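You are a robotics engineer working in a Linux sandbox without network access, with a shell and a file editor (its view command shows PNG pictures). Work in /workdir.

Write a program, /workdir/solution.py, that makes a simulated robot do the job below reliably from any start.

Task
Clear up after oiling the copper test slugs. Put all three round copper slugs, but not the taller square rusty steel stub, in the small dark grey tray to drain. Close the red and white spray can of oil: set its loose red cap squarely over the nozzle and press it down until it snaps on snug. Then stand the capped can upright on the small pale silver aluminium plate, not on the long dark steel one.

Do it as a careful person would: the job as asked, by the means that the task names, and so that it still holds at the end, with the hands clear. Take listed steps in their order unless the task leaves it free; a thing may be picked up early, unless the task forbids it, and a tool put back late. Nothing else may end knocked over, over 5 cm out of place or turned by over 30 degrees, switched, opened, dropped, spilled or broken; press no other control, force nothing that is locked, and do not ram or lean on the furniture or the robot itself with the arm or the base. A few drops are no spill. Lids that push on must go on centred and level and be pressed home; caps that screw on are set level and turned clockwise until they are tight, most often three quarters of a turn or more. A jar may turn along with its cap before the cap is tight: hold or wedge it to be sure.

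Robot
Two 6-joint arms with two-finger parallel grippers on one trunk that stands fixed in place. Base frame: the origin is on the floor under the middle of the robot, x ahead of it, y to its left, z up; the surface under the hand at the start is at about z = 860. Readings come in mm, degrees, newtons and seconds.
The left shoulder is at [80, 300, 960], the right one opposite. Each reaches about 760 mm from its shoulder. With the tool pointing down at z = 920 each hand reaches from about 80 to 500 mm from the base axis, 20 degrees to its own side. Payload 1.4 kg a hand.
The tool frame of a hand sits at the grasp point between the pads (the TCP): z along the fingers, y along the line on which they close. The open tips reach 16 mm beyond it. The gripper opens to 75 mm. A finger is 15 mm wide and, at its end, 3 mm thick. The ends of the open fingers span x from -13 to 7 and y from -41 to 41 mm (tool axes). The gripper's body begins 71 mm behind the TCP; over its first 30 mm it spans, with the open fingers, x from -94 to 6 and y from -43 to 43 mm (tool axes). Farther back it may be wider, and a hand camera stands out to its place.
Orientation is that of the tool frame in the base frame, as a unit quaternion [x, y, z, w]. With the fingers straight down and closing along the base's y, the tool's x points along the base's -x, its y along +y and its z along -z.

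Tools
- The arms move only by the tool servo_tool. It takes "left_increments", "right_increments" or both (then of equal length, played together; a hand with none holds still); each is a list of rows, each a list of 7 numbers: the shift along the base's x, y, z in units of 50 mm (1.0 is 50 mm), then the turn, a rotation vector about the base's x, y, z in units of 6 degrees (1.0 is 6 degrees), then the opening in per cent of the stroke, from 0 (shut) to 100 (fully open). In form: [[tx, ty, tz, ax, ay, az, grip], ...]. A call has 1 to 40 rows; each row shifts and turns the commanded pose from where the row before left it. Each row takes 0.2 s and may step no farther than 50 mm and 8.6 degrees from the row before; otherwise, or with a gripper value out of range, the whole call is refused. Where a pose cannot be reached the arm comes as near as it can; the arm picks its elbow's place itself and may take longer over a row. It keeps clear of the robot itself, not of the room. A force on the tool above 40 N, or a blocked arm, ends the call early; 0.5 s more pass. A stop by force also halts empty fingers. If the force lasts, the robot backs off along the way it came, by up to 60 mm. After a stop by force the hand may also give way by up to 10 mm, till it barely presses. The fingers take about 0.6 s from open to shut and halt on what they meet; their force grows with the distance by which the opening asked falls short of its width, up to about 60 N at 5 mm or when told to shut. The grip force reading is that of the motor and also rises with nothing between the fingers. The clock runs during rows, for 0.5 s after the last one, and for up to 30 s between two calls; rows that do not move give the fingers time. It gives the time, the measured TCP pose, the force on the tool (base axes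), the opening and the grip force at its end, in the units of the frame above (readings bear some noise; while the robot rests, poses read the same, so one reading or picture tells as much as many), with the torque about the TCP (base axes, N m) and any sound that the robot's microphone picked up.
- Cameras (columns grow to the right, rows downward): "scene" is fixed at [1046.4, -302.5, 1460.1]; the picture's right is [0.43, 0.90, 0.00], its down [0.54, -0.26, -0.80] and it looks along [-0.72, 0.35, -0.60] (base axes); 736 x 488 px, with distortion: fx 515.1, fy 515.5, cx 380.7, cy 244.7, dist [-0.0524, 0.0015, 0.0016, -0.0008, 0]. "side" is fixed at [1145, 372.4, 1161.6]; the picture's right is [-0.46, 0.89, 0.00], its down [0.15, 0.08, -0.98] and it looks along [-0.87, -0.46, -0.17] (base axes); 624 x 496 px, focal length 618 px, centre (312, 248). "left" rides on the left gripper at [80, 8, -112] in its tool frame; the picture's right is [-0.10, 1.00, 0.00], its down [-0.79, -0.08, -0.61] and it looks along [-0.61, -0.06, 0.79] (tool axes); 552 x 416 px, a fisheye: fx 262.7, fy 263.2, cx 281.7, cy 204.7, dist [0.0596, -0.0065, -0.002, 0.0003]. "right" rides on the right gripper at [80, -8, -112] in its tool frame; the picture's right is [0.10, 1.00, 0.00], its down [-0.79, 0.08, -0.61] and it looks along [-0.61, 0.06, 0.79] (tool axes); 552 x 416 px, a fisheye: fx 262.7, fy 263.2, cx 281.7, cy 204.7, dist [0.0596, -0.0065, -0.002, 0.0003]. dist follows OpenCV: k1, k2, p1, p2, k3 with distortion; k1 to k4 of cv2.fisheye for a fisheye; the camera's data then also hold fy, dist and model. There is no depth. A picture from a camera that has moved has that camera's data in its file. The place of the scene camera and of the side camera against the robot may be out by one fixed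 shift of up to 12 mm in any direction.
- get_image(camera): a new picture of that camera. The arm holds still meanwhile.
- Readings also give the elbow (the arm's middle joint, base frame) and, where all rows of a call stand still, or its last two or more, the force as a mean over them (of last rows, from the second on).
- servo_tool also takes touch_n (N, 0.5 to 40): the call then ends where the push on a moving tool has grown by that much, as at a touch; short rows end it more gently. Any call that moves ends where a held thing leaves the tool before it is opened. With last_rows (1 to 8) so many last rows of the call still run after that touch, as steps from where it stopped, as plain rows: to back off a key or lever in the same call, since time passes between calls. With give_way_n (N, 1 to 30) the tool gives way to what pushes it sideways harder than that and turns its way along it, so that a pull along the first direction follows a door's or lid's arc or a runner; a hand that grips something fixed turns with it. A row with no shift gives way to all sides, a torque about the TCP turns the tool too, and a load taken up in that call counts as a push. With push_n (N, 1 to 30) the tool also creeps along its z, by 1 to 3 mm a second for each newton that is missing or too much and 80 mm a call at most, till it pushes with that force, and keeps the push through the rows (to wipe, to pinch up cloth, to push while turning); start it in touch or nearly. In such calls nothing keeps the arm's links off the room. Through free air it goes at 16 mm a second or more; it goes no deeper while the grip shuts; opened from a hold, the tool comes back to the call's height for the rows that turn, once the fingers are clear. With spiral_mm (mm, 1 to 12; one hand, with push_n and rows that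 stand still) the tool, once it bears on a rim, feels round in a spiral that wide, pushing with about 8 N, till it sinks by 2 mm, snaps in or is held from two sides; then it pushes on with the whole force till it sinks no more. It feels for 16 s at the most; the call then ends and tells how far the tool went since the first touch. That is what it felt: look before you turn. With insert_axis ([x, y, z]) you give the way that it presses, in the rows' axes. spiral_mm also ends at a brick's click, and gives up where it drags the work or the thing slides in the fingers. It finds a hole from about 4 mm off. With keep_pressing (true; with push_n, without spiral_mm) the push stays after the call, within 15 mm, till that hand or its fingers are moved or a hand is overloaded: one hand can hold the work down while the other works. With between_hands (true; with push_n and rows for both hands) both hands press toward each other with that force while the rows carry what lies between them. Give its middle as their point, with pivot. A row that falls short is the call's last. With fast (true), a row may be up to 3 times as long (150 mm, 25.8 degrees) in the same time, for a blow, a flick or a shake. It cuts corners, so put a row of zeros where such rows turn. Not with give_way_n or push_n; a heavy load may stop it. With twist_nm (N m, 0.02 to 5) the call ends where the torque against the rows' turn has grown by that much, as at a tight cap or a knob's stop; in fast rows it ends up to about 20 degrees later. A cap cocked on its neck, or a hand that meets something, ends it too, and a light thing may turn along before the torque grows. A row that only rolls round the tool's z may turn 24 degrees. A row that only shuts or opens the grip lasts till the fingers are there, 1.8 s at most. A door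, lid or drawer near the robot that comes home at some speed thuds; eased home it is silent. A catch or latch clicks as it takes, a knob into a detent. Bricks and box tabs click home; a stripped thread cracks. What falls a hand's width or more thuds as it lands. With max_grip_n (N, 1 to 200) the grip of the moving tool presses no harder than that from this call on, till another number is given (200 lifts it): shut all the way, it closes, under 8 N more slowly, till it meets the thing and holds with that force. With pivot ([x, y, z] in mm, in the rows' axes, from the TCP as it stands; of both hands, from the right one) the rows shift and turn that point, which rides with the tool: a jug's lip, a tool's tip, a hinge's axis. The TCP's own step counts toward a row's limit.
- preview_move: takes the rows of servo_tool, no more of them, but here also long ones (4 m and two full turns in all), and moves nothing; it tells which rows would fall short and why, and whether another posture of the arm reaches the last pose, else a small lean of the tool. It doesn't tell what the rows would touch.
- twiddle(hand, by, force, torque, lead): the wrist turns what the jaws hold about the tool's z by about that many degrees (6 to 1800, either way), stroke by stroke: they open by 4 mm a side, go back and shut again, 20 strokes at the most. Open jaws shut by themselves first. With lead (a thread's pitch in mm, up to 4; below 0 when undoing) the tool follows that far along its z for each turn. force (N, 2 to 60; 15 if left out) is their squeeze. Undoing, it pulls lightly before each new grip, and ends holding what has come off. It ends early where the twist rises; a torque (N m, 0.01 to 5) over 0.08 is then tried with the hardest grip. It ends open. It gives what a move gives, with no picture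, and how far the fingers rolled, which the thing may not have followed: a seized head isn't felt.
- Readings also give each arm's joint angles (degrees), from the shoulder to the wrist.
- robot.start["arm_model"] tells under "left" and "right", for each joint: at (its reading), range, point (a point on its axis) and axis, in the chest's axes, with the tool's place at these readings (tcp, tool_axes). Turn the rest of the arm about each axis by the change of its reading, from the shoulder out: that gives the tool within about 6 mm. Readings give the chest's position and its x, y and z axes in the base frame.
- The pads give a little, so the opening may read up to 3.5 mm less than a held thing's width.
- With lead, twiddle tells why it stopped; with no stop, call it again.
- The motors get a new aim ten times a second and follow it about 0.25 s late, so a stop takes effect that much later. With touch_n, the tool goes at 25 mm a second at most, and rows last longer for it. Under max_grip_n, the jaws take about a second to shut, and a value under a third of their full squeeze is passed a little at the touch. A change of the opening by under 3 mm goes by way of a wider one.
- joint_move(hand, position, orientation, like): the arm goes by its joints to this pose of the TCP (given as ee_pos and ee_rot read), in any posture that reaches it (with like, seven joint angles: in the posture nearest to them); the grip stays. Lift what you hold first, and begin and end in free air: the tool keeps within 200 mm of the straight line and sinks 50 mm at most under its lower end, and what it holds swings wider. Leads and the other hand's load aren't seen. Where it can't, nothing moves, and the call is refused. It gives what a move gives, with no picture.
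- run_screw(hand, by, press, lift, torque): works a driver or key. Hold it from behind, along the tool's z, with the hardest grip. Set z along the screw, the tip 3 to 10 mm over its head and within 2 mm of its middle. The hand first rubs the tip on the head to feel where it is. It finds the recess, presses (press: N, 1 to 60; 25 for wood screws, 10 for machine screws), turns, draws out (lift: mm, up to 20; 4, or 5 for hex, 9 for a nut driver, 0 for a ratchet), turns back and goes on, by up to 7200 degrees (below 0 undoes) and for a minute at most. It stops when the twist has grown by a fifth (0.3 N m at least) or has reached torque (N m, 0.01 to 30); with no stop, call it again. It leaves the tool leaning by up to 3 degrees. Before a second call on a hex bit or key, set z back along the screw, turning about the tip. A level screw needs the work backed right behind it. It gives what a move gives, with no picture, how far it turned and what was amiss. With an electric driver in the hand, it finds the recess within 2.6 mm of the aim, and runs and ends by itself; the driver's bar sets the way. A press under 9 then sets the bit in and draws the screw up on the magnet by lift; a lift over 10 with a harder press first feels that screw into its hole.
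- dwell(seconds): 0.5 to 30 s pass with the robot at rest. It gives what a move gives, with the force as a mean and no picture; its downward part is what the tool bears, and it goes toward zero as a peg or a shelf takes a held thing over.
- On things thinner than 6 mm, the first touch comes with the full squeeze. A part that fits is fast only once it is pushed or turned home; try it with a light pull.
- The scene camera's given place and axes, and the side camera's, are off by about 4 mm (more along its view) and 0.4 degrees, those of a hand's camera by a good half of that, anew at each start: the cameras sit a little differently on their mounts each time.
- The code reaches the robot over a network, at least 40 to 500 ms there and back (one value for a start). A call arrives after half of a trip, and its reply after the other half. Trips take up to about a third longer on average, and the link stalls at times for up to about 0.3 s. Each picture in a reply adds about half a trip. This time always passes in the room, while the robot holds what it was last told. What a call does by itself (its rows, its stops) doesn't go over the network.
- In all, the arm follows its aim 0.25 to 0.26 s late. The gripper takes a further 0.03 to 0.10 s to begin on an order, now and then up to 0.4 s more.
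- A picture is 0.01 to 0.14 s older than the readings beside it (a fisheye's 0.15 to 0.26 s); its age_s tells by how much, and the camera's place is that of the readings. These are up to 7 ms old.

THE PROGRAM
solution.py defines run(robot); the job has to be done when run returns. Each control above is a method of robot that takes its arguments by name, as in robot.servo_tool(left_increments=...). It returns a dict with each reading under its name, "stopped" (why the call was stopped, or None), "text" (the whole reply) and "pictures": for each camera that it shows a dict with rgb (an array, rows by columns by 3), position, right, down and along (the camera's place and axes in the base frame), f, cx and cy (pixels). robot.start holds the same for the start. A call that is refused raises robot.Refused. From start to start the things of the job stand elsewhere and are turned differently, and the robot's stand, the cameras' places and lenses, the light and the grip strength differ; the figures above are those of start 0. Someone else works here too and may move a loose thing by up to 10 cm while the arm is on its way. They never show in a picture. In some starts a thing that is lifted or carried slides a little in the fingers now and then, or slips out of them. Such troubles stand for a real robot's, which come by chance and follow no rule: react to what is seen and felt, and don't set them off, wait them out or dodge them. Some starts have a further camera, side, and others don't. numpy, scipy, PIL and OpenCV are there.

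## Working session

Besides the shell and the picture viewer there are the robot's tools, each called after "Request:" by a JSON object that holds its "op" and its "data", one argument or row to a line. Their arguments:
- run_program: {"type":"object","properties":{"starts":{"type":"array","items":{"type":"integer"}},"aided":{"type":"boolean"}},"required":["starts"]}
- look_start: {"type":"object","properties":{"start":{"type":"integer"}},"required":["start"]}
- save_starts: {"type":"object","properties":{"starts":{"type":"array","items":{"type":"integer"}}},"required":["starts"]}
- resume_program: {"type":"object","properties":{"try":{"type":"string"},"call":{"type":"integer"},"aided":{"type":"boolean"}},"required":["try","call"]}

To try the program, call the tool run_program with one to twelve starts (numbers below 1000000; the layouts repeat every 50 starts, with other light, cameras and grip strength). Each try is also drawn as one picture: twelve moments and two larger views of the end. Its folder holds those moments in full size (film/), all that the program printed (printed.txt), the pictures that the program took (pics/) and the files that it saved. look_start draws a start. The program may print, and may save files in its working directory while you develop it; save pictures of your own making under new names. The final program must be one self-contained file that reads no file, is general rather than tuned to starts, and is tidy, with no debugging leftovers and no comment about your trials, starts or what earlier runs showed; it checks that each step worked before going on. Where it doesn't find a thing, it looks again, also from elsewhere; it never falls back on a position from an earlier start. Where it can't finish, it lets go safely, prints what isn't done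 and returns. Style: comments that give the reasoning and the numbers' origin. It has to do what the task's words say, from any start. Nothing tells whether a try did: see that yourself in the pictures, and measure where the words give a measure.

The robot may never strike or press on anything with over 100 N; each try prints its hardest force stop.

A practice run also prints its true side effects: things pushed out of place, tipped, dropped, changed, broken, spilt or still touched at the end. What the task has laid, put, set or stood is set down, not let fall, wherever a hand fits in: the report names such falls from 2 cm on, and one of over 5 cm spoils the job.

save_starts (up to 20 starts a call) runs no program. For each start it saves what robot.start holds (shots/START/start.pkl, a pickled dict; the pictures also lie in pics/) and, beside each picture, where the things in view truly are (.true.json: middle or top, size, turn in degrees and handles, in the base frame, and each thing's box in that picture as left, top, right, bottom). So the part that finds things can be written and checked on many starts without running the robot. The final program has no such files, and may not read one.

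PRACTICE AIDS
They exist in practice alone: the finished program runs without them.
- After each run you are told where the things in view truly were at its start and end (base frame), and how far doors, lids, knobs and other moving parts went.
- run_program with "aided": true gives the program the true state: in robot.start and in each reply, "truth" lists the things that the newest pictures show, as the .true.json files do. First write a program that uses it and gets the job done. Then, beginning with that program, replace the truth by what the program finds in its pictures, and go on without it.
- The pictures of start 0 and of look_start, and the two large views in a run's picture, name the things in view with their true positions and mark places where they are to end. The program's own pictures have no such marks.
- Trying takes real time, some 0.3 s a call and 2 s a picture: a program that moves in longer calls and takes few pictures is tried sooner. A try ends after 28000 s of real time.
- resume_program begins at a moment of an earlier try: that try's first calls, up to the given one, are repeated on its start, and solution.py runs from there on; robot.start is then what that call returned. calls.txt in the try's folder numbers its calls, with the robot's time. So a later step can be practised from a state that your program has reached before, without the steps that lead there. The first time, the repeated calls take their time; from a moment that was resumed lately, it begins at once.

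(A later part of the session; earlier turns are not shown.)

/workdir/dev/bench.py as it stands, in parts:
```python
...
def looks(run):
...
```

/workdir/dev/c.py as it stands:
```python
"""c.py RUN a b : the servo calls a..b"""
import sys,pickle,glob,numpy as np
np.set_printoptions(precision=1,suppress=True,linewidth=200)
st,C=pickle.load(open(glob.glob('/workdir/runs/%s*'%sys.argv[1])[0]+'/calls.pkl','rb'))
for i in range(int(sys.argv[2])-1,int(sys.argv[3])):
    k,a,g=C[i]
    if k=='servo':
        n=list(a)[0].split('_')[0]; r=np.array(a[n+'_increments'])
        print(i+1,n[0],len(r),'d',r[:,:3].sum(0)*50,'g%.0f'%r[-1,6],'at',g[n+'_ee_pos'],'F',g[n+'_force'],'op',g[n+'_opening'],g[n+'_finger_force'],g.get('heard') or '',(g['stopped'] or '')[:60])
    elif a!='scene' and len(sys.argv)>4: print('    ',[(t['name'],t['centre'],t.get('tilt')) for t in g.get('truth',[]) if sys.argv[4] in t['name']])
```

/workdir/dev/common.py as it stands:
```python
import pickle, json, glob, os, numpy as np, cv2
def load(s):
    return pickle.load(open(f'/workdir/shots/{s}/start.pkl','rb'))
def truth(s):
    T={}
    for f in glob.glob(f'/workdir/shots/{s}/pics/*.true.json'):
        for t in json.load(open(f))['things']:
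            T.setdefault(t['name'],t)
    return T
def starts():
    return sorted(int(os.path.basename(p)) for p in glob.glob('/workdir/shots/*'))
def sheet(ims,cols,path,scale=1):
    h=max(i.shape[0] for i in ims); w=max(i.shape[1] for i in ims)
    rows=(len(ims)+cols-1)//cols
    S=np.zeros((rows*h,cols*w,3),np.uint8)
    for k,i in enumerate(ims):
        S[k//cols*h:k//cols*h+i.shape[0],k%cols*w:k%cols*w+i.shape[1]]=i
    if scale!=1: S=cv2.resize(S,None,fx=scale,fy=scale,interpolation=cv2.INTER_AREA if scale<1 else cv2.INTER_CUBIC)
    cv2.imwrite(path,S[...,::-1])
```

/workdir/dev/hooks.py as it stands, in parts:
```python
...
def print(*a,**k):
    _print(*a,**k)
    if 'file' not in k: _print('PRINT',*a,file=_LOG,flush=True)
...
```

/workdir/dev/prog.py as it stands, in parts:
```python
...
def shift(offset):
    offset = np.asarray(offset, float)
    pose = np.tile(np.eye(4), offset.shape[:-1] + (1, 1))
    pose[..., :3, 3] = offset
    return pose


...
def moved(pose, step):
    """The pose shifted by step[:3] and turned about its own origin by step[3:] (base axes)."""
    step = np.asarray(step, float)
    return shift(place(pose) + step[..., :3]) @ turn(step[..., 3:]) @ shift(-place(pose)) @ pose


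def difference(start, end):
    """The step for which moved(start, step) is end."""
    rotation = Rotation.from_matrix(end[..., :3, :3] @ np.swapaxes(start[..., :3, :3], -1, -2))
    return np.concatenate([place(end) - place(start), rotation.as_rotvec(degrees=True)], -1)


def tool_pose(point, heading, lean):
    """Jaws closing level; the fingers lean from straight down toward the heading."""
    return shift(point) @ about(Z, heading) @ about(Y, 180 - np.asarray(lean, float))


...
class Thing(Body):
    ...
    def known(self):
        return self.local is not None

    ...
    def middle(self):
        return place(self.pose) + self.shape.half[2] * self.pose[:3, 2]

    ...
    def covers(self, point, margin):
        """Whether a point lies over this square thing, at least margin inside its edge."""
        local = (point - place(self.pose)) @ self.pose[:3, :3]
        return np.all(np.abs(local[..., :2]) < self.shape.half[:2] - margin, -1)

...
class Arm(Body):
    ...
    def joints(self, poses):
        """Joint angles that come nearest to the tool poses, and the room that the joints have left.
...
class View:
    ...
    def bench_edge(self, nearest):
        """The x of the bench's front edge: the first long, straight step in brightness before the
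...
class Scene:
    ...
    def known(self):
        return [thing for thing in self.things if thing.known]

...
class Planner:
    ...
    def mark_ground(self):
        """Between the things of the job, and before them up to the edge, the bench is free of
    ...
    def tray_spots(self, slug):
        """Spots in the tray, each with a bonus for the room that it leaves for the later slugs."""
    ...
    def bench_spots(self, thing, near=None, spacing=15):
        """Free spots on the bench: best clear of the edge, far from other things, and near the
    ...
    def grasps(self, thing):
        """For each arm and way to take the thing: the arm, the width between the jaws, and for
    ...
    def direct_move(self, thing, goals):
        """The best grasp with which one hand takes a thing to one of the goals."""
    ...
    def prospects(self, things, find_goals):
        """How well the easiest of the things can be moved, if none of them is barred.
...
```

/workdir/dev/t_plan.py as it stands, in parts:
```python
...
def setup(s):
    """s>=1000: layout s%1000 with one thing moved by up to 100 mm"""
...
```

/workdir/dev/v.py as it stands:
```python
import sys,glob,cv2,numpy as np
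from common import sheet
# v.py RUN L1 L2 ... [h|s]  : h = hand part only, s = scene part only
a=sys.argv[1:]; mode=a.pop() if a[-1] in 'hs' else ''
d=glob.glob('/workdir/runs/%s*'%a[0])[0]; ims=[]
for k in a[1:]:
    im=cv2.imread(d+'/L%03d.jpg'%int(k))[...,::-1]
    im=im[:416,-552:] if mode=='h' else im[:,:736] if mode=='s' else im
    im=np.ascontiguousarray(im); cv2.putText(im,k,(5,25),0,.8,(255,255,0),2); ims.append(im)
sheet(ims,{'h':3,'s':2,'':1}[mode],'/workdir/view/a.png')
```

```bash
cd /workdir/dev; python c.py 019_start54 128 141 "oil can"; echo;  python c.py 019_start63 150 166 "oil can"; echo; python c.py 019_start68 160 185 "oil can"; python v.py 019_start54 25 26; cp /workdir/view/a.png /workdir/view/b.png; python v.py 019_start63 32 33
```

```text
     [('penetrating oil can', [561.0, 118.0, 941.0], 0)]
129 l 5 d [0. 0. 0.] g0 at [567.2, 114.8, 953.6] F [-2.8, 0.9, 1.0] op 64.8 59.8  
130 l 2 d [ 8.8 -3.3 25.4] g0 at [567.8, 114.9, 954.5] F [-2.5, 1.1, -1.0] op 64.8 59.7  
131 l 4 d [-0.8  0.3 33.4] g0 at [577.8, 111.2, 1009.9] F [1.0, -0.1, 0.2] op 12.7 59.8  
132 l 5 d [0. 0. 0.] g0 at [577.8, 111.2, 1009.8] F [1.0, 0.8, 0.4] op 12.7 60.4  
     [('penetrating oil can', [556.0, 119.0, 941.0], 0)]
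135 l 6 d [-18.2   6.7 -75.3] g0 at [579.2, 109.6, 1007.6] F [-5.3, 2.7, 7.9] op 12.7 60.7  
136 l 3 d [10.1 -3.8 24.6] g0 at [581.0, 108.9, 1008.9] F [-6.1, 1.9, 5.7] op 12.7 59.9  
137 l 5 d [0. 0. 0.] g30 at [580.7, 109.2, 1002.8] F [-2.9, 1.2, 4.5] op 22.8 1.1  
138 l 8 d [-66.3  22.4  15. ] g30 at [517.2, 132.5, 1005.8] F [3.0, -0.3, 3.1] op 22.9 0.8  
139 l 11 d [-191.4  123.6  140.2] g30 at [311.1, 260.5, 1112.4] F [-1.0, -2.3, -3.5] op 22.8 0.1 thud, thud, thud, thud 
     [('penetrating oil can', [-215.0, 437.0, 33.0], 90)]

     [('penetrating oil can', [508.0, 34.0, 941.0], 0)]
151 l 5 d [0. 0. 0.] g0 at [505.9, 36.0, 953.8] F [-3.2, 1.4, 0.4] op 64.7 56.8  
152 l 2 d [ 8.1 -4.8 24.8] g0 at [506.0, 35.4, 954.6] F [-4.0, 1.8, -2.2] op 64.7 57.0  
153 l 4 d [-0.7  0.4 33.4] g0 at [506.3, 36.0, 973.2] F [-1.3, 1.7, -5.0] op 64.7 56.6  
     [('penetrating oil can', [507.0, 34.0, 959.0], 2)]
156 l 4 d [  0.5 -47.    2.4] g0 at [519.6, -16.2, 1016.0] F [2.3, -1.4, 1.0] op 14.1 56.8  
157 l 5 d [0. 0. 0.] g0 at [519.5, -16.2, 1016.0] F [0.9, 0.7, 1.1] op 14.1 57.0  
     [('penetrating oil can', [512.0, -12.0, 941.0], 0)]
160 l 7 d [-16.7  56.6 -51.9] g0 at [516.9, 22.4, 1013.6] F [2.8, -3.8, 5.1] op 14.1 57.0  
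161 l 3 d [ 8.7 -5.2 24.3] g0 at [516.6, 22.5, 1014.7] F [1.6, -1.7, 1.9] op 14.1 57.0  
162 l 5 d [0. 0. 0.] g32 at [515.8, 23.6, 1012.6] F [2.0, -1.6, 1.3] op 24.3 0.9  
163 l 8 d [-60.  36.  15.] g32 at [452.6, 64.2, 1013.9] F [1.8, -1.8, 0.9] op 24.2 0.0  
164 l 11 d [-134.1  203.   118.9] g32 at [315.3, 272.1, 1118.2] F [-1.0, -1.0, -3.9] op 24.2 0.1 thud 
     [('penetrating oil can', [354.0, -29.0, 33.0], 90)]

160 r 8 d [ 63.3  32.3 -18.3] g100 at [498.1, -79.5, 945.5] F [-3.8, -1.7, 0.6] op 75.0 0.1  
161 r 2 d [0.7 1.3 0. ] g100 at [500.6, -78.2, 946.8] F [-3.9, -1.9, 0.1] op 75.0 0.1  
162 r 2 d [-1.3  0.2  0. ] g100 at [500.4, -77.7, 947.3] F [-1.4, -0.6, 0.9] op 75.0 0.0  
163 r 2 d [-1.2 -0.2  0. ] g100 at [500.2, -77.6, 947.3] F [1.5, 1.7, 0.7] op 75.0 0.0  
     [('penetrating oil can', [491.0, -74.0, 941.0], 0)]
166 r 2 d [-1.4  2.1  1.7] g100 at [499.5, -76.4, 947.2] F [3.0, 0.7, 0.3] op 75.0 0.0  
167 r 2 d [-1.5  0.5  0. ] g100 at [497.7, -75.6, 945.4] F [4.1, 0.3, 0.1] op 75.0 0.0  
     [('penetrating oil can', [491.0, -74.0, 941.0], 0)]
170 r 5 d [0. 0. 0.] g0 at [497.5, -75.3, 945.4] F [3.8, 0.5, 0.1] op 64.9 50.9  
171 r 2 d [ 9.3  4.8 25.3] g0 at [497.9, -75.5, 946.4] F [3.9, 1.6, -1.4] op 64.9 50.9  
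172 r 4 d [-0.7 -0.4 32.6] g0 at [502.6, -72.7, 995.6] F [-0.7, 0.1, -1.0] op 63.9 50.9  
     [('penetrating oil can', [486.0, -76.0, 941.0], 0)]
175 r 11 d [  84.9 -101.8   45.9] g0 at [577.0, -175.6, 1021.0] F [-5.0, 0.1, -3.5] op 63.9 51.2  
     [('penetrating oil can', [558.0, -178.0, 967.0], 2)]
178 r 4 d [ 25.1 -28.7   1.6] g0 at [604.3, -200.7, 1023.1] F [-7.1, -0.7, -4.7] op 63.9 51.1  
     [('penetrating oil can', [586.0, -203.0, 969.0], 2)]
181 r 6 d [ 57.9 -66.    3.5] g0 at [662.0, -266.7, 1027.1] F [-5.2, -0.3, -4.1] op 63.9 50.9  
     [('penetrating oil can', [645.0, -268.0, 972.0], 0)]
184 r 2 d [-0.5  2.3  1.2] g0 at [663.2, -266.0, 1027.6] F [-7.3, 0.0, -4.3] op 63.5 50.3  
185 r 3 d [  0.6   0.  -17.1] g0 at [664.3, -266.3, 1017.6] F [-0.6, 0.0, -0.9] op 63.5 51.1  
```

View /workdir/view/b.png

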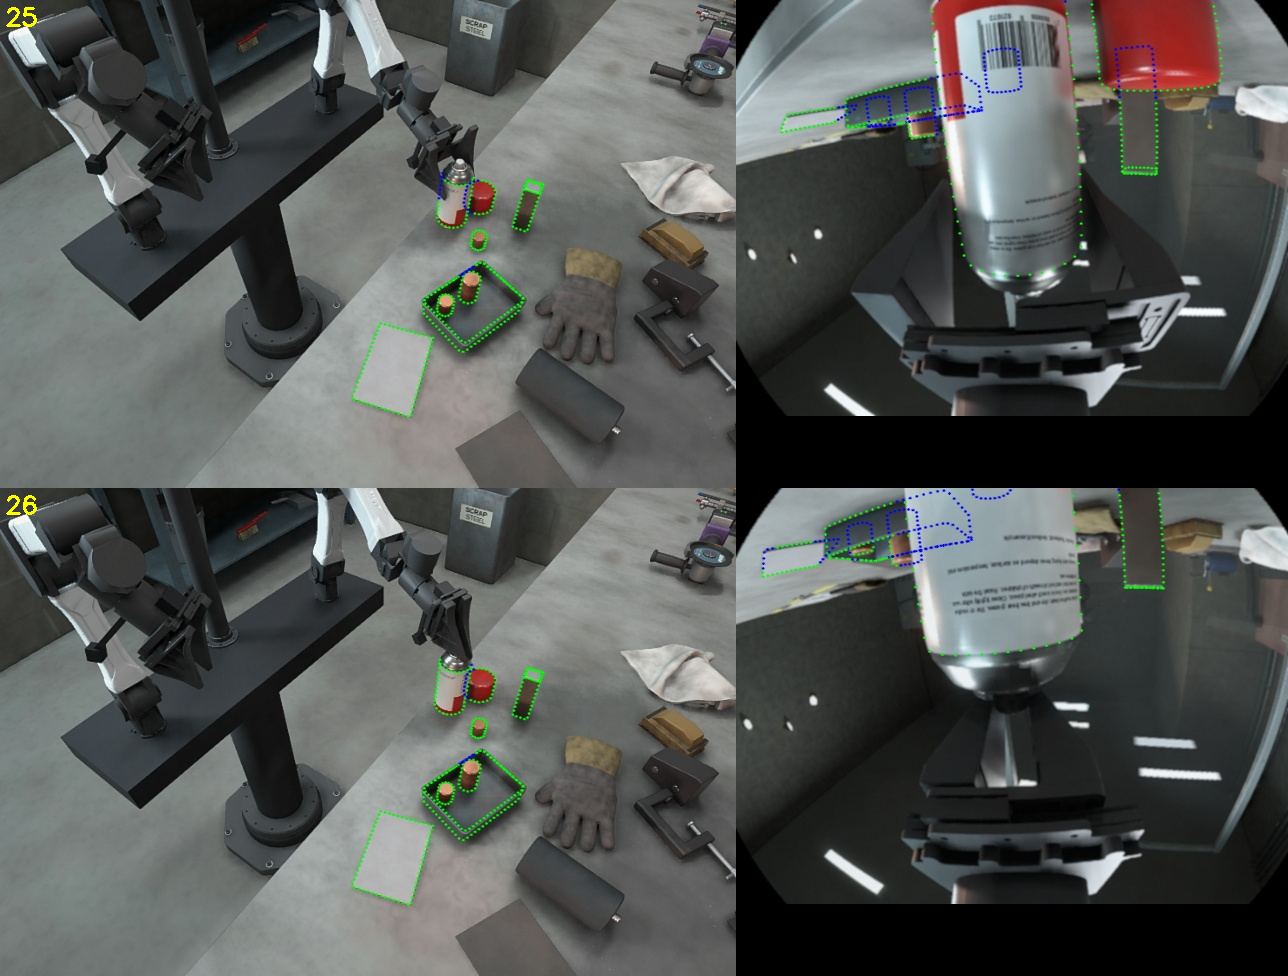

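View /workdir/view/a.png

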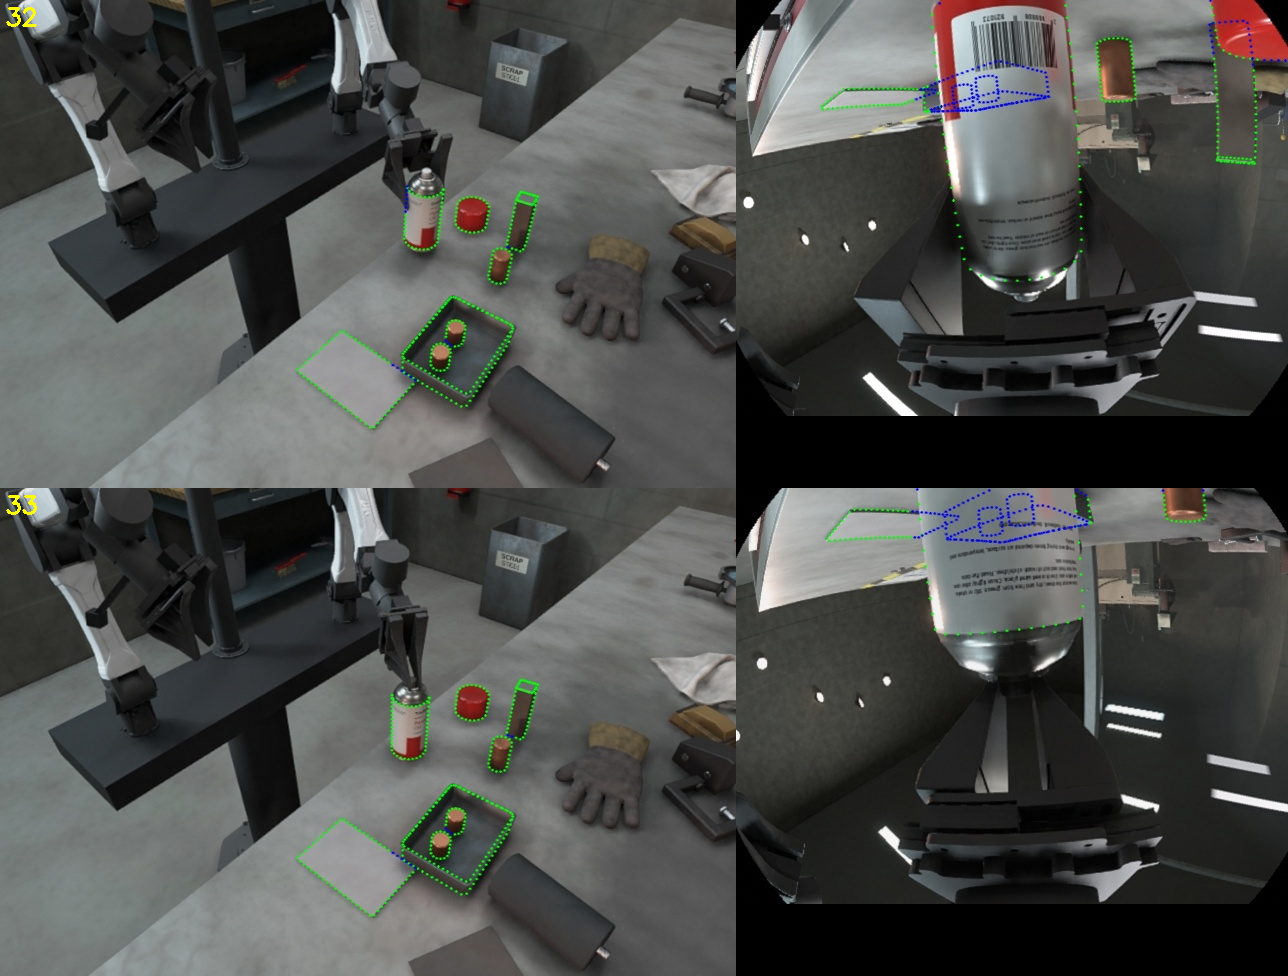

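```bash
cd /workdir/dev; python c.py 019_start63 186 206; python - <<'E'
import pickle,numpy as np
st,C=pickle.load(open('/workdir/runs/019_start63/calls.pkl','rb'))
for i in range(186,199):
    k,a,g=C[i]
    if k=='servo': print(i+1,g['left_joint angles'],g['text'][:260].replace('\n',' | '))
E
python v.py 019_start63 41 42
```

```text
186 l 7 d [-107.5 -119.    11.9] g32 at [281.2, 224.9, 1133.1] F [-0.1, 0.3, 1.3] op 24.2 0.1  
187 l 5 d [0. 0. 0.] g64 at [281.3, 225.0, 1133.0] F [-0.4, 0.1, -0.3] op 48.2 0.1  
188 l 17 d [ 334.7 -203.6 -168.1] g64 at [616.5, 22.3, 967.7] F [-10.3, 7.4, -1.4] op 48.2 0.0  
189 l 2 d [ 0. -0.  0.] g64 at [616.4, 21.9, 968.1] F [-5.7, 4.2, -0.7] op 48.2 0.0  
190 l 2 d [8. 8. 0.] g64 at [622.7, 26.9, 967.4] F [-6.7, 3.8, -2.0] op 48.2 0.0  
191 l 2 d [-0.  0.  0.] g64 at [622.9, 27.1, 967.4] F [-5.6, 3.1, -1.2] op 48.2 0.1  
192 l 2 d [ 0. -0. -0.] g64 at [622.9, 27.1, 967.5] F [-6.5, 3.1, -0.9] op 48.2 0.0  
195 l 3 d [-9.5 -6.4 -2.1] g64 at [617.5, 22.6, 966.3] F [1.2, -0.8, 0.8] op 48.2 0.0  
196 l 2 d [ 0. -0.  0.] g64 at [617.2, 22.1, 966.3] F [0.1, 0.8, 0.1] op 48.2 0.0  
197 l 2 d [ 0. -0.  0.] g64 at [617.2, 22.1, 966.3] F [0.5, -0.5, -0.1] op 48.2 0.0  
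198 l 2 d [ 0. -0.  0.] g64 at [617.1, 22.2, 966.0] F [0.9, 0.9, 0.6] op 48.2 0.1  
201 l 2 d [-1.6 -2.6  0.1] g64 at [615.5, 19.6, 966.4] F [-0.2, 0.4, 0.5] op 48.2 0.1  
202 l 2 d [-0. -0. -0.] g64 at [615.5, 19.6, 966.4] F [0.9, 0.6, 1.2] op 48.2 0.1  
203 l 2 d [0. 0. 0.] g64 at [615.5, 19.6, 966.3] F [1.0, 0.5, 0.4] op 48.2 0.0  
204 l 2 d [-0.  0. -0.] g64 at [615.4, 19.6, 966.3] F [0.4, 0.1, 1.7] op 48.2 0.0  
187 [16.5, -26.3, 0.0, 94.6, 70.5, 86.6, -0.8] clock: 403.2 | left_ee_pos: [281.3, 225.0, 1133.0] | left_ee_rot: [0.151, 0.924, -0.075, 0.344] | left_force: [-0.4, 0.1, -0.3] | left_mean force: [-0.36, -0.09, -0.18] | left_torque: [0.0, 0.02, -0.09] | left_opening: 48.2 | left_finger_force: 0.1 | left_joint angles: [16.5,
188 [33.0, 43.7, 0.0, 65.2, 15.4, 121.1, 25.7] clock: 407.3 | left_ee_pos: [616.5, 22.3, 967.7] | left_ee_rot: [-0.071, 0.858, -0.013, 0.508] | left_force: [-10.3, 7.4, -1.4] | left_torque: [-0.03, -0.08, 0.01] | left_opening: 48.2 | left_finger_force: 0.0 | left_joint angles: [33.0, 43.7, 0.0, 65.2, 15.4, 121.1, 25.7] | 
189 [33.0, 43.7, 0.0, 65.2, 15.4, 121.2, 25.7] clock: 408.3 | left_ee_pos: [616.4, 21.9, 968.1] | left_ee_rot: [-0.071, 0.858, -0.014, 0.508] | left_force: [-5.7, 4.2, -0.7] | left_mean force: [-5.38, 4.37, -0.98] | left_torque: [0.04, 0.01, -0.05] | left_opening: 48.2 | left_finger_force: 0.0 | left_joint angles: [33.0, 
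190 [32.1, 44.4, 0.0, 64.2, 15.4, 120.5, 25.3] clock: 409.3 | left_ee_pos: [622.7, 26.9, 967.4] | left_ee_rot: [-0.071, 0.858, -0.014, 0.508] | left_force: [-6.7, 3.8, -2.0] | left_torque: [-0.03, -0.01, 0.0] | left_opening: 48.2 | left_finger_force: 0.0 | left_joint angles: [32.1, 44.4, 0.0, 64.2, 15.4, 120.5, 25.3] | le
191 [32.1, 44.4, 0.0, 64.2, 15.4, 120.5, 25.2] clock: 410.3 | left_ee_pos: [622.9, 27.1, 967.4] | left_ee_rot: [-0.071, 0.858, -0.014, 0.508] | left_force: [-5.6, 3.1, -1.2] | left_mean force: [-5.85, 3.46, -0.76] | left_torque: [0.0, -0.03, 0.01] | left_opening: 48.2 | left_finger_force: 0.1 | left_joint angles: [32.1, 4
192 [32.1, 44.4, 0.0, 64.1, 15.4, 120.5, 25.2] clock: 411.3 | left_ee_pos: [622.9, 27.1, 967.5] | left_ee_rot: [-0.071, 0.858, -0.014, 0.508] | left_force: [-6.5, 3.1, -0.9] | left_mean force: [-5.88, 3.34, -0.73] | left_torque: [-0.04, -0.02, 0.04] | left_opening: 48.2 | left_finger_force: 0.0 | left_joint angles: [32.1,
195 [33.3, 44.4, 0.0, 64.6, 15.4, 122.8, 25.5] clock: 415.2 | left_ee_pos: [617.5, 22.6, 966.3] | left_ee_rot: [-0.074, 0.856, -0.002, 0.512] | left_force: [1.2, -0.8, 0.8] | left_torque: [-0.02, 0.01, -0.02] | left_opening: 48.2 | left_finger_force: 0.0 | left_joint angles: [33.3, 44.4, 0.0, 64.6, 15.4, 122.8, 25.5] | le
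196 [33.3, 44.4, 0.0, 64.6, 15.4, 122.8, 25.5] clock: 416.2 | left_ee_pos: [617.2, 22.1, 966.3] | left_ee_rot: [-0.073, 0.856, -0.002, 0.512] | left_force: [0.1, 0.8, 0.1] | left_mean force: [-0.57, 0.95, 0.58] | left_torque: [-0.03, 0.02, -0.01] | left_opening: 48.2 | left_finger_force: 0.0 | left_joint angles: [33.3, 44
197 [33.3, 44.4, 0.0, 64.6, 15.4, 122.8, 25.5] clock: 417.3 | left_ee_pos: [617.2, 22.1, 966.3] | left_ee_rot: [-0.073, 0.856, -0.002, 0.512] | left_force: [0.5, -0.5, -0.1] | left_mean force: [0.01, 0.44, 0.59] | left_torque: [-0.02, 0.01, -0.05] | left_opening: 48.2 | left_finger_force: 0.0 | left_joint angles: [33.3, 4
198 [33.3, 44.4, 0.0, 64.6, 15.4, 122.8, 25.5] clock: 418.3 | left_ee_pos: [617.1, 22.2, 966.0] | left_ee_rot: [-0.073, 0.856, -0.002, 0.512] | left_force: [0.9, 0.9, 0.6] | left_mean force: [-0.02, 0.69, 0.46] | left_torque: [-0.01, -0.02, -0.08] | left_opening: 48.2 | left_finger_force: 0.1 | left_joint angles: [33.3, 4
```

View /workdir/view/a.png

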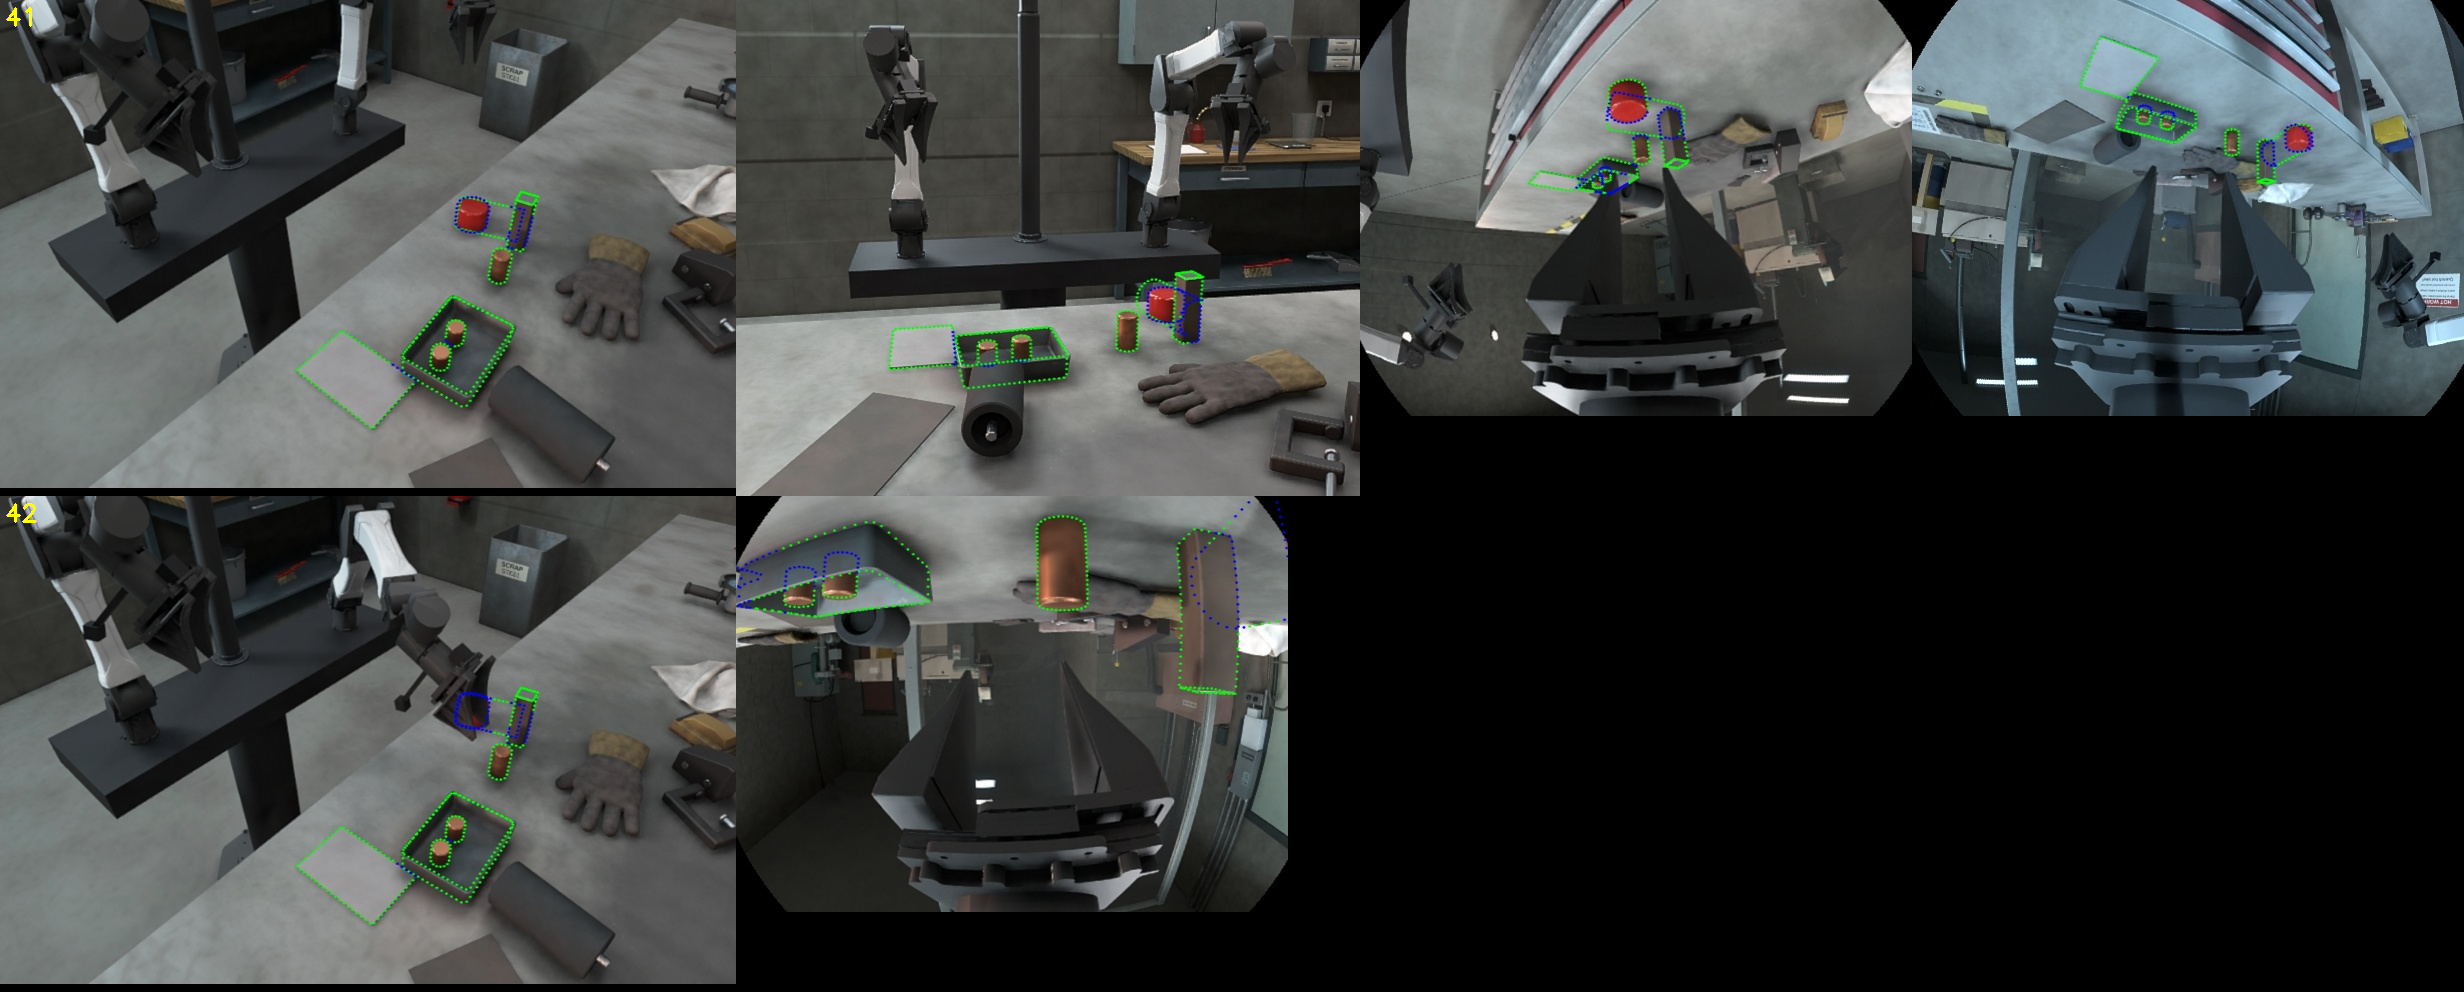

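```bash
cd /workdir/dev; python c.py 019_start63 164 187; python - <<'E'
import pickle,numpy as np
st,C=pickle.load(open('/workdir/runs/019_start63/calls.pkl','rb'))
for i in range(164,187):
    k,a,g=C[i]
    if k=='servo': print(i+1,g['left_joint angles'],[l for l in g['text'].split('\n') if not l.startswith(('left_','right_','clock','chest'))][:3])
E
```

```text
164 l 11 d [-134.1  203.   118.9] g32 at [315.3, 272.1, 1118.2] F [-1.0, -1.0, -3.9] op 24.2 0.1 thud 
169 l 7 d [  96.2 -143.3    0.6] g32 at [412.3, 130.6, 1122.2] F [-1.5, 0.8, -0.8] op 24.2 0.0  
174 l 7 d [-93.6 139.1   7.5] g32 at [320.6, 268.3, 1130.9] F [1.1, -0.9, -1.0] op 24.2 0.0  
175 r 6 d [ 97.7 126.8 -16. ] g50 at [412.0, -148.0, 1120.6] F [-0.9, -1.6, -0.4] op 38.0 0.1  
180 r 7 d [ -87.6 -132.8   13. ] g50 at [328.7, -280.0, 1130.0] F [0.9, 1.7, 0.6] op 38.0 0.0  
181 l 7 d [111.7 120.5 -21. ] g32 at [388.3, 342.6, 1120.4] F [-5.7, -3.8, -7.2] op 24.2 0.1  
186 l 7 d [-107.5 -119.    11.9] g32 at [281.2, 224.9, 1133.1] F [-0.1, 0.3, 1.3] op 24.2 0.1  
187 l 5 d [0. 0. 0.] g64 at [281.3, 225.0, 1133.0] F [-0.4, 0.1, -0.3] op 48.2 0.1  
169 [28.7, 12.4, 0.0, 60.9, 73.7, 102.4, 20.9] ["left joints allow a turn about the tool's z of: [140.0, -100.0]"]
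174 [-0.6, -16.9, 0.0, 88.2, 73.5, 71.9, -23.7] ["left joints allow a turn about the tool's z of: [100.0, -150.0]"]
175 [-0.6, -16.9, 0.0, 88.2, 73.6, 71.9, -23.7] ["right joints allow a turn about the tool's z of: [100.0, -140.0]"]
180 [-0.7, -16.9, 0.0, 88.3, 73.6, 71.9, -23.7] ["right joints allow a turn about the tool's z of: [160.0, -90.0]"]
181 [-16.8, 7.6, 0.0, 65.4, 87.4, 59.3, -54.9] ['left hand out of reach, approached as far as the arm can: row 4 (row 4: joint 4 at its end (1 is at the shoulder); short by 9.0 mm and 1.0 degrees)', "left joints allow a turn about the tool's z of: [60.0, -10.0]"]
186 [16.5, -26.3, 0.0, 94.6, 70.5, 86.6, -0.9] ["left joints allow a turn about the tool's z of: [130.0, -130.0]"]
187 [16.5, -26.3, 0.0, 94.6, 70.5, 86.6, -0.8] ["left joints allow a turn about the tool's z of: [130.0, -130.0]"]
```

```bash
cd /workdir/dev; python - <<'E'
import pickle,glob,numpy as np,collections,re
K=collections.Counter()
for d in sorted(glob.glob('/workdir/runs/01*')):
    try: st,C=pickle.load(open(d+'/calls.pkl','rb'))
    except Exception: continue
    for i,(k,a,g) in enumerate(C):
        if k!='servo': continue
        for l in g['text'].split('\n'):
            if l.startswith(('left_','right_','clock','chest')) or 'joints allow' in l: continue
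            K[re.sub(r'[\d.]+','#',l)[:150]]+=1
            if 'reach' in l and '019_start54' not in d: print(d[-11:],i+1,len(list(a.values())[0]),l[:220])
for k,v in K.most_common(): print(v,k)
st,C=pickle.load(open('/workdir/runs/019_start63/calls.pkl','rb'))
print({k:v for k,v in C[180][2].items() if k not in('truth','text','pictures') and not k.startswith(('left_','right_'))})
E
```

```text
/011_start5 85 6 right hand out of reach, approached as far as the arm can: row 3 (row 3: the arm can't take that pose from this posture; short by 5.0 mm and 0.0 degrees)
/011_start5 86 2 right hand out of reach, approached as far as the arm can: row 1 (row 1: the arm can't take that pose from this posture; short by 8.0 mm and 0.0 degrees)
/011_start5 91 2 right hand out of reach, approached as far as the arm can: row 1 (row 1: the arm can't take that pose from this posture; short by 7.0 mm and 1.0 degrees)
/011_start5 198 7 left hand out of reach, approached as far as the arm can: row 4 (row 4: joint 4 at its end (1 is at the shoulder); short by 8.0 mm and 1.0 degrees)
/011_start5 204 7 right hand out of reach, approached as far as the arm can: row 5 (row 5: joint 4 at its end (1 is at the shoulder); short by 38.0 mm and 5.0 degrees)
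/011_start5 232 7 right hand out of reach, approached as far as the arm can: row 6 (row 6: joint 4 at its end (1 is at the shoulder); short by 5.0 mm and 1.0 degrees)
/011_start5 344 7 right hand out of reach, approached as far as the arm can: row 6 (row 6: joint 4 at its end (1 is at the shoulder); short by 6.0 mm and 1.0 degrees)
012_start39 162 2 left hand out of reach, approached as far as the arm can: row 1 (row 1: the arm is stretched; short by 7.0 mm and 0.0 degrees)
018_start67 179 7 left hand out of reach, approached as far as the arm can: row 5 (row 5: joint 4 at its end (1 is at the shoulder); short by 42.0 mm and 7.0 degrees)
018_start67 185 7 right hand out of reach, approached as far as the arm can: row 4 (row 4: joint 4 at its end (1 is at the shoulder); short by 24.0 mm and 3.0 degrees)
019_start63 181 7 left hand out of reach, approached as far as the arm can: row 4 (row 4: joint 4 at its end (1 is at the shoulder); short by 9.0 mm and 1.0 degrees)
019_start63 220 7 left hand out of reach, approached as far as the arm can: row 6 (row 6: joint 4 at its end (1 is at the shoulder); short by 5.0 mm and 1.0 degrees)
019_start63 238 7 right hand out of reach, approached as far as the arm can: row 5 (row 5: joint 4 at its end (1 is at the shoulder); short by 42.0 mm and 6.0 degrees)
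170 stops so far: #
73 stops so far: #, the hardest at # N
52 heard: snap
31 stopped in row # (right hand): the arm was blocked; the commanded pose is now the measured one
7 right hand out of reach, approached as far as the arm can: row # (row #: joint # at its end (# is at the shoulder); short by # mm and # degrees)
7 stopped in row # (right hand): the held thing left the tool; the commanded pose is now the measured one
5 left hand out of reach, approached as far as the arm can: row # (row #: joint # at its end (# is at the shoulder); short by # mm and # degrees)
4 stopped in row # (left hand): the held thing left the tool; the commanded pose is now the measured one
3 right hand out of reach, approached as far as the arm can: row # (row #: the arm can't take that pose from this posture; short by # mm and # degrees)
3 stopped in row # (left hand): the arm was blocked; the commanded pose is now the measured one
2 heard: thud
2 heard: thud, thud, thud, thud
1 left hand out of reach, approached as far as the arm can: row # (row #: the arm is stretched; short by # mm and # degrees)
1 stopped in row # (left hand): the force on the tool passed its limit at # N (the readings are from after the stop); the commanded pose is now the meas
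{'stopped': None, 'clock': 382.8, 'left hand out of reach, approached as far as the arm can': 'row 4 (row 4: joint 4 at its end (1 is at the shoulder); short by 9.0 mm and 1.0 degrees)', "left joints allow a turn about the tool's z of": [60.0, -10.0], 'chest position': [0.2, 0.0, 960.0], 'chest axes': [[1.0, 0.0, 0.0], [0.0, 1.0, 0.0], [0.0, 0.0, 1.0]]}
```

```bash
cd /workdir/dev; export OMP_NUM_THREADS=1 OPENBLAS_NUM_THREADS=1; cat > t_pk.py <<'E'
from bench import *
import sys
for k,sc,views in looks(sys.argv[1]):
    if k==1:
        sc.edge=views[0].bench_edge(min(t.middle[0] for t in sc.known())-10); pl=Planner(sc); pl.mark_ground(); print('edge',sc.edge,pl.free_ground[:,0].round().tolist())
    if k==int(sys.argv[2]):
        for a in sc.arms: a.aim=a.reading
        print([difference(a.reading,a.pose).round(1) for a in sc.arms])
        things=[t for t in sc.slugs if not sc.tray.covers(t.middle,0)]
        print('now',pl.prospects(things,pl.tray_spots))
        S=pl.bench_spots(sc.can,spacing=45); p0=sc.can.pose
        for p,b in zip(S.points,S.bonus):
            m=pl.direct_move(sc.can,S._replace(points=p[None],bonus=b))
            if m.arm:
                sc.can.pose=shift(p); print(p[:2].round(),'bonus %.0f'%b,m.arm.name,'%.0f'%m.score,'prospects %.0f'%pl.prospects(things,pl.tray_spots),[(round(max(g[3].max() for g in pl.grasps(t))),round(pl.direct_move(t,pl.tray_spots(t)).score)) for t in things]); sc.can.pose=p0
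            else: print(p[:2].round(),'no')
        break
E
python t_pk.py 019_start54 2 & python - <<'E'
from t_plan import *
job=setup(0); a=job.arms[0]
for p,h,l in [([400,130,1120],-5,35),([430,400,1120],-55,35),([430,400,1120],-55,50),([400,400,1110],-45,50),([420,420,1100],-45,45),([380,400,1100],-45,45)]:
    g=tool_pose(p,h,l); P=moved(a.rest,np.outer(np.linspace(0,1,9),difference(a.rest,g))); print(p,h,l,a.joints(P)[1].round(),a.joints(g)[0].round())
E
wait
```

```text
[400, 130, 1120] -5 35 [24. 30. 33. 35. 36. 34. 32. 28. 22.] [-30.  10.  50.  87. -14. -21.]
[430, 400, 1120] -55 35 [ 24.  20.  14.   8.  -0. -10. -22. -37. -47.] [ 24.  31.  20. 122.  34.  77.]
[430, 400, 1120] -55 50 [ 24.  23.  20.  15.   9.   1.  -9. -22. -41.] [ 30.  29.  27. 119.  50.  82.]
[400, 400, 1110] -45 50 [24. 24. 23. 21. 19. 15. 10.  4. -3.] [32. 11. 55. 99. 48. 71.]
[420, 420, 1100] -45 45 [ 24.  24.  22.  19.  16.  12.   6.  -1. -10.] [ 31.  19.  45. 103.  43.  71.]
[380, 400, 1100] -45 45 [24. 23. 21. 19. 15. 12.  7.  1. -5.] [ 32.   8.  59. 101.  44.  72.]
edge 510.1350823114187 [[522.0, 308.0], [522.0, -338.0], [653.0, -238.0], [708.0, -57.0], [642.0, 96.0], [586.0, 208.0]]
[array([-10. ,  17.5,   7.1,  -0.9,  -3.2,  -2.7]), array([-10.8,  11.3,  -2.6,   1.1,   0.1,   0.1])]
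now -61.88065189254585
[ 557. -140.] bonus -2 left 27 prospects -39 [(18, -39), (9, -1000), (18, -71)]
[557. -95.] bonus -0 left 29 prospects -56 [(18, -56), (9, -1000), (18, -89)]
[557. -50.] bonus -0 left 28 prospects -26 [(18, -32), (9, -1000), (14, -26)]
[557. 130.] bonus -1 left 25 prospects -21 [(17, -1), (-1000, -1000), (18, -11)]
```

```bash
cd /workdir/dev; python - <<'E'
from common import *
import collections,numpy as np
np.set_printoptions(precision=0,suppress=True,linewidth=200)
R=collections.defaultdict(list)
for n in range(40):
    T=truth(n); e=T['lid']['centre'][0]-90
    for k,t in T.items(): R[k].append([t['centre'][0]-e,t['centre'][1],t['centre'][2]])
for k,v in R.items(): v=np.array(v); print('%-32s'%k,len(v),v.min(0),v.max(0))
E
python - <<'E'
import sys; sys.path.insert(0,'/workdir/dev')
from common import *
ims=[]
for n in (3,7,12,19,25,31,33,36,38):
    ims.append(np.ascontiguousarray(load(n)['pictures']['scene']['rgb']))
sheet(ims,3,'/workdir/view/a.png')
E
```

```text
tall copper slug                 40 [ 30. -68. 889.] [229. 234. 889.]
offcut tray                      40 [ 174. -143.  877.] [253. 196. 877.]
medium copper slug               40 [  28. -202.  877.] [201. 183. 877.]
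short copper slug                40 [  24. -174.  875.] [145. 263. 875.]
lid                              40 [ 90. 117. 883.] [ 90. 339. 883.]
penetrating oil can              40 [  39. -286.  941.] [108.   1. 941.]
aluminium coupon                 40 [ 120. -351.  862.] [247. -21. 862.]
tool chest key                   40 [  -1. -340.  765.] [  -1. -140.  765.]
rusty steel stub                 40 [196. 115. 916.] [196. 337. 916.]
top tool chest drawer            40 [ 174. -340.  691.] [ 174. -140.  691.]
second tool chest drawer         40 [ 174. -340.  616.] [ 174. -140.  616.]
right-hand leather work glove    30 [381.  98. 872.] [381. 198. 872.]
third tool chest drawer          37 [ 165. -290.  518.] [ 165. -190.  518.]
steel plate                      9 [ 461. -374.  861.] [ 461. -196.  861.]
sanding drum                     11 [ 423. -206.  895.] [423. -51. 895.]
sanding block                    1 [489. 360. 885.] [489. 360. 885.]
```

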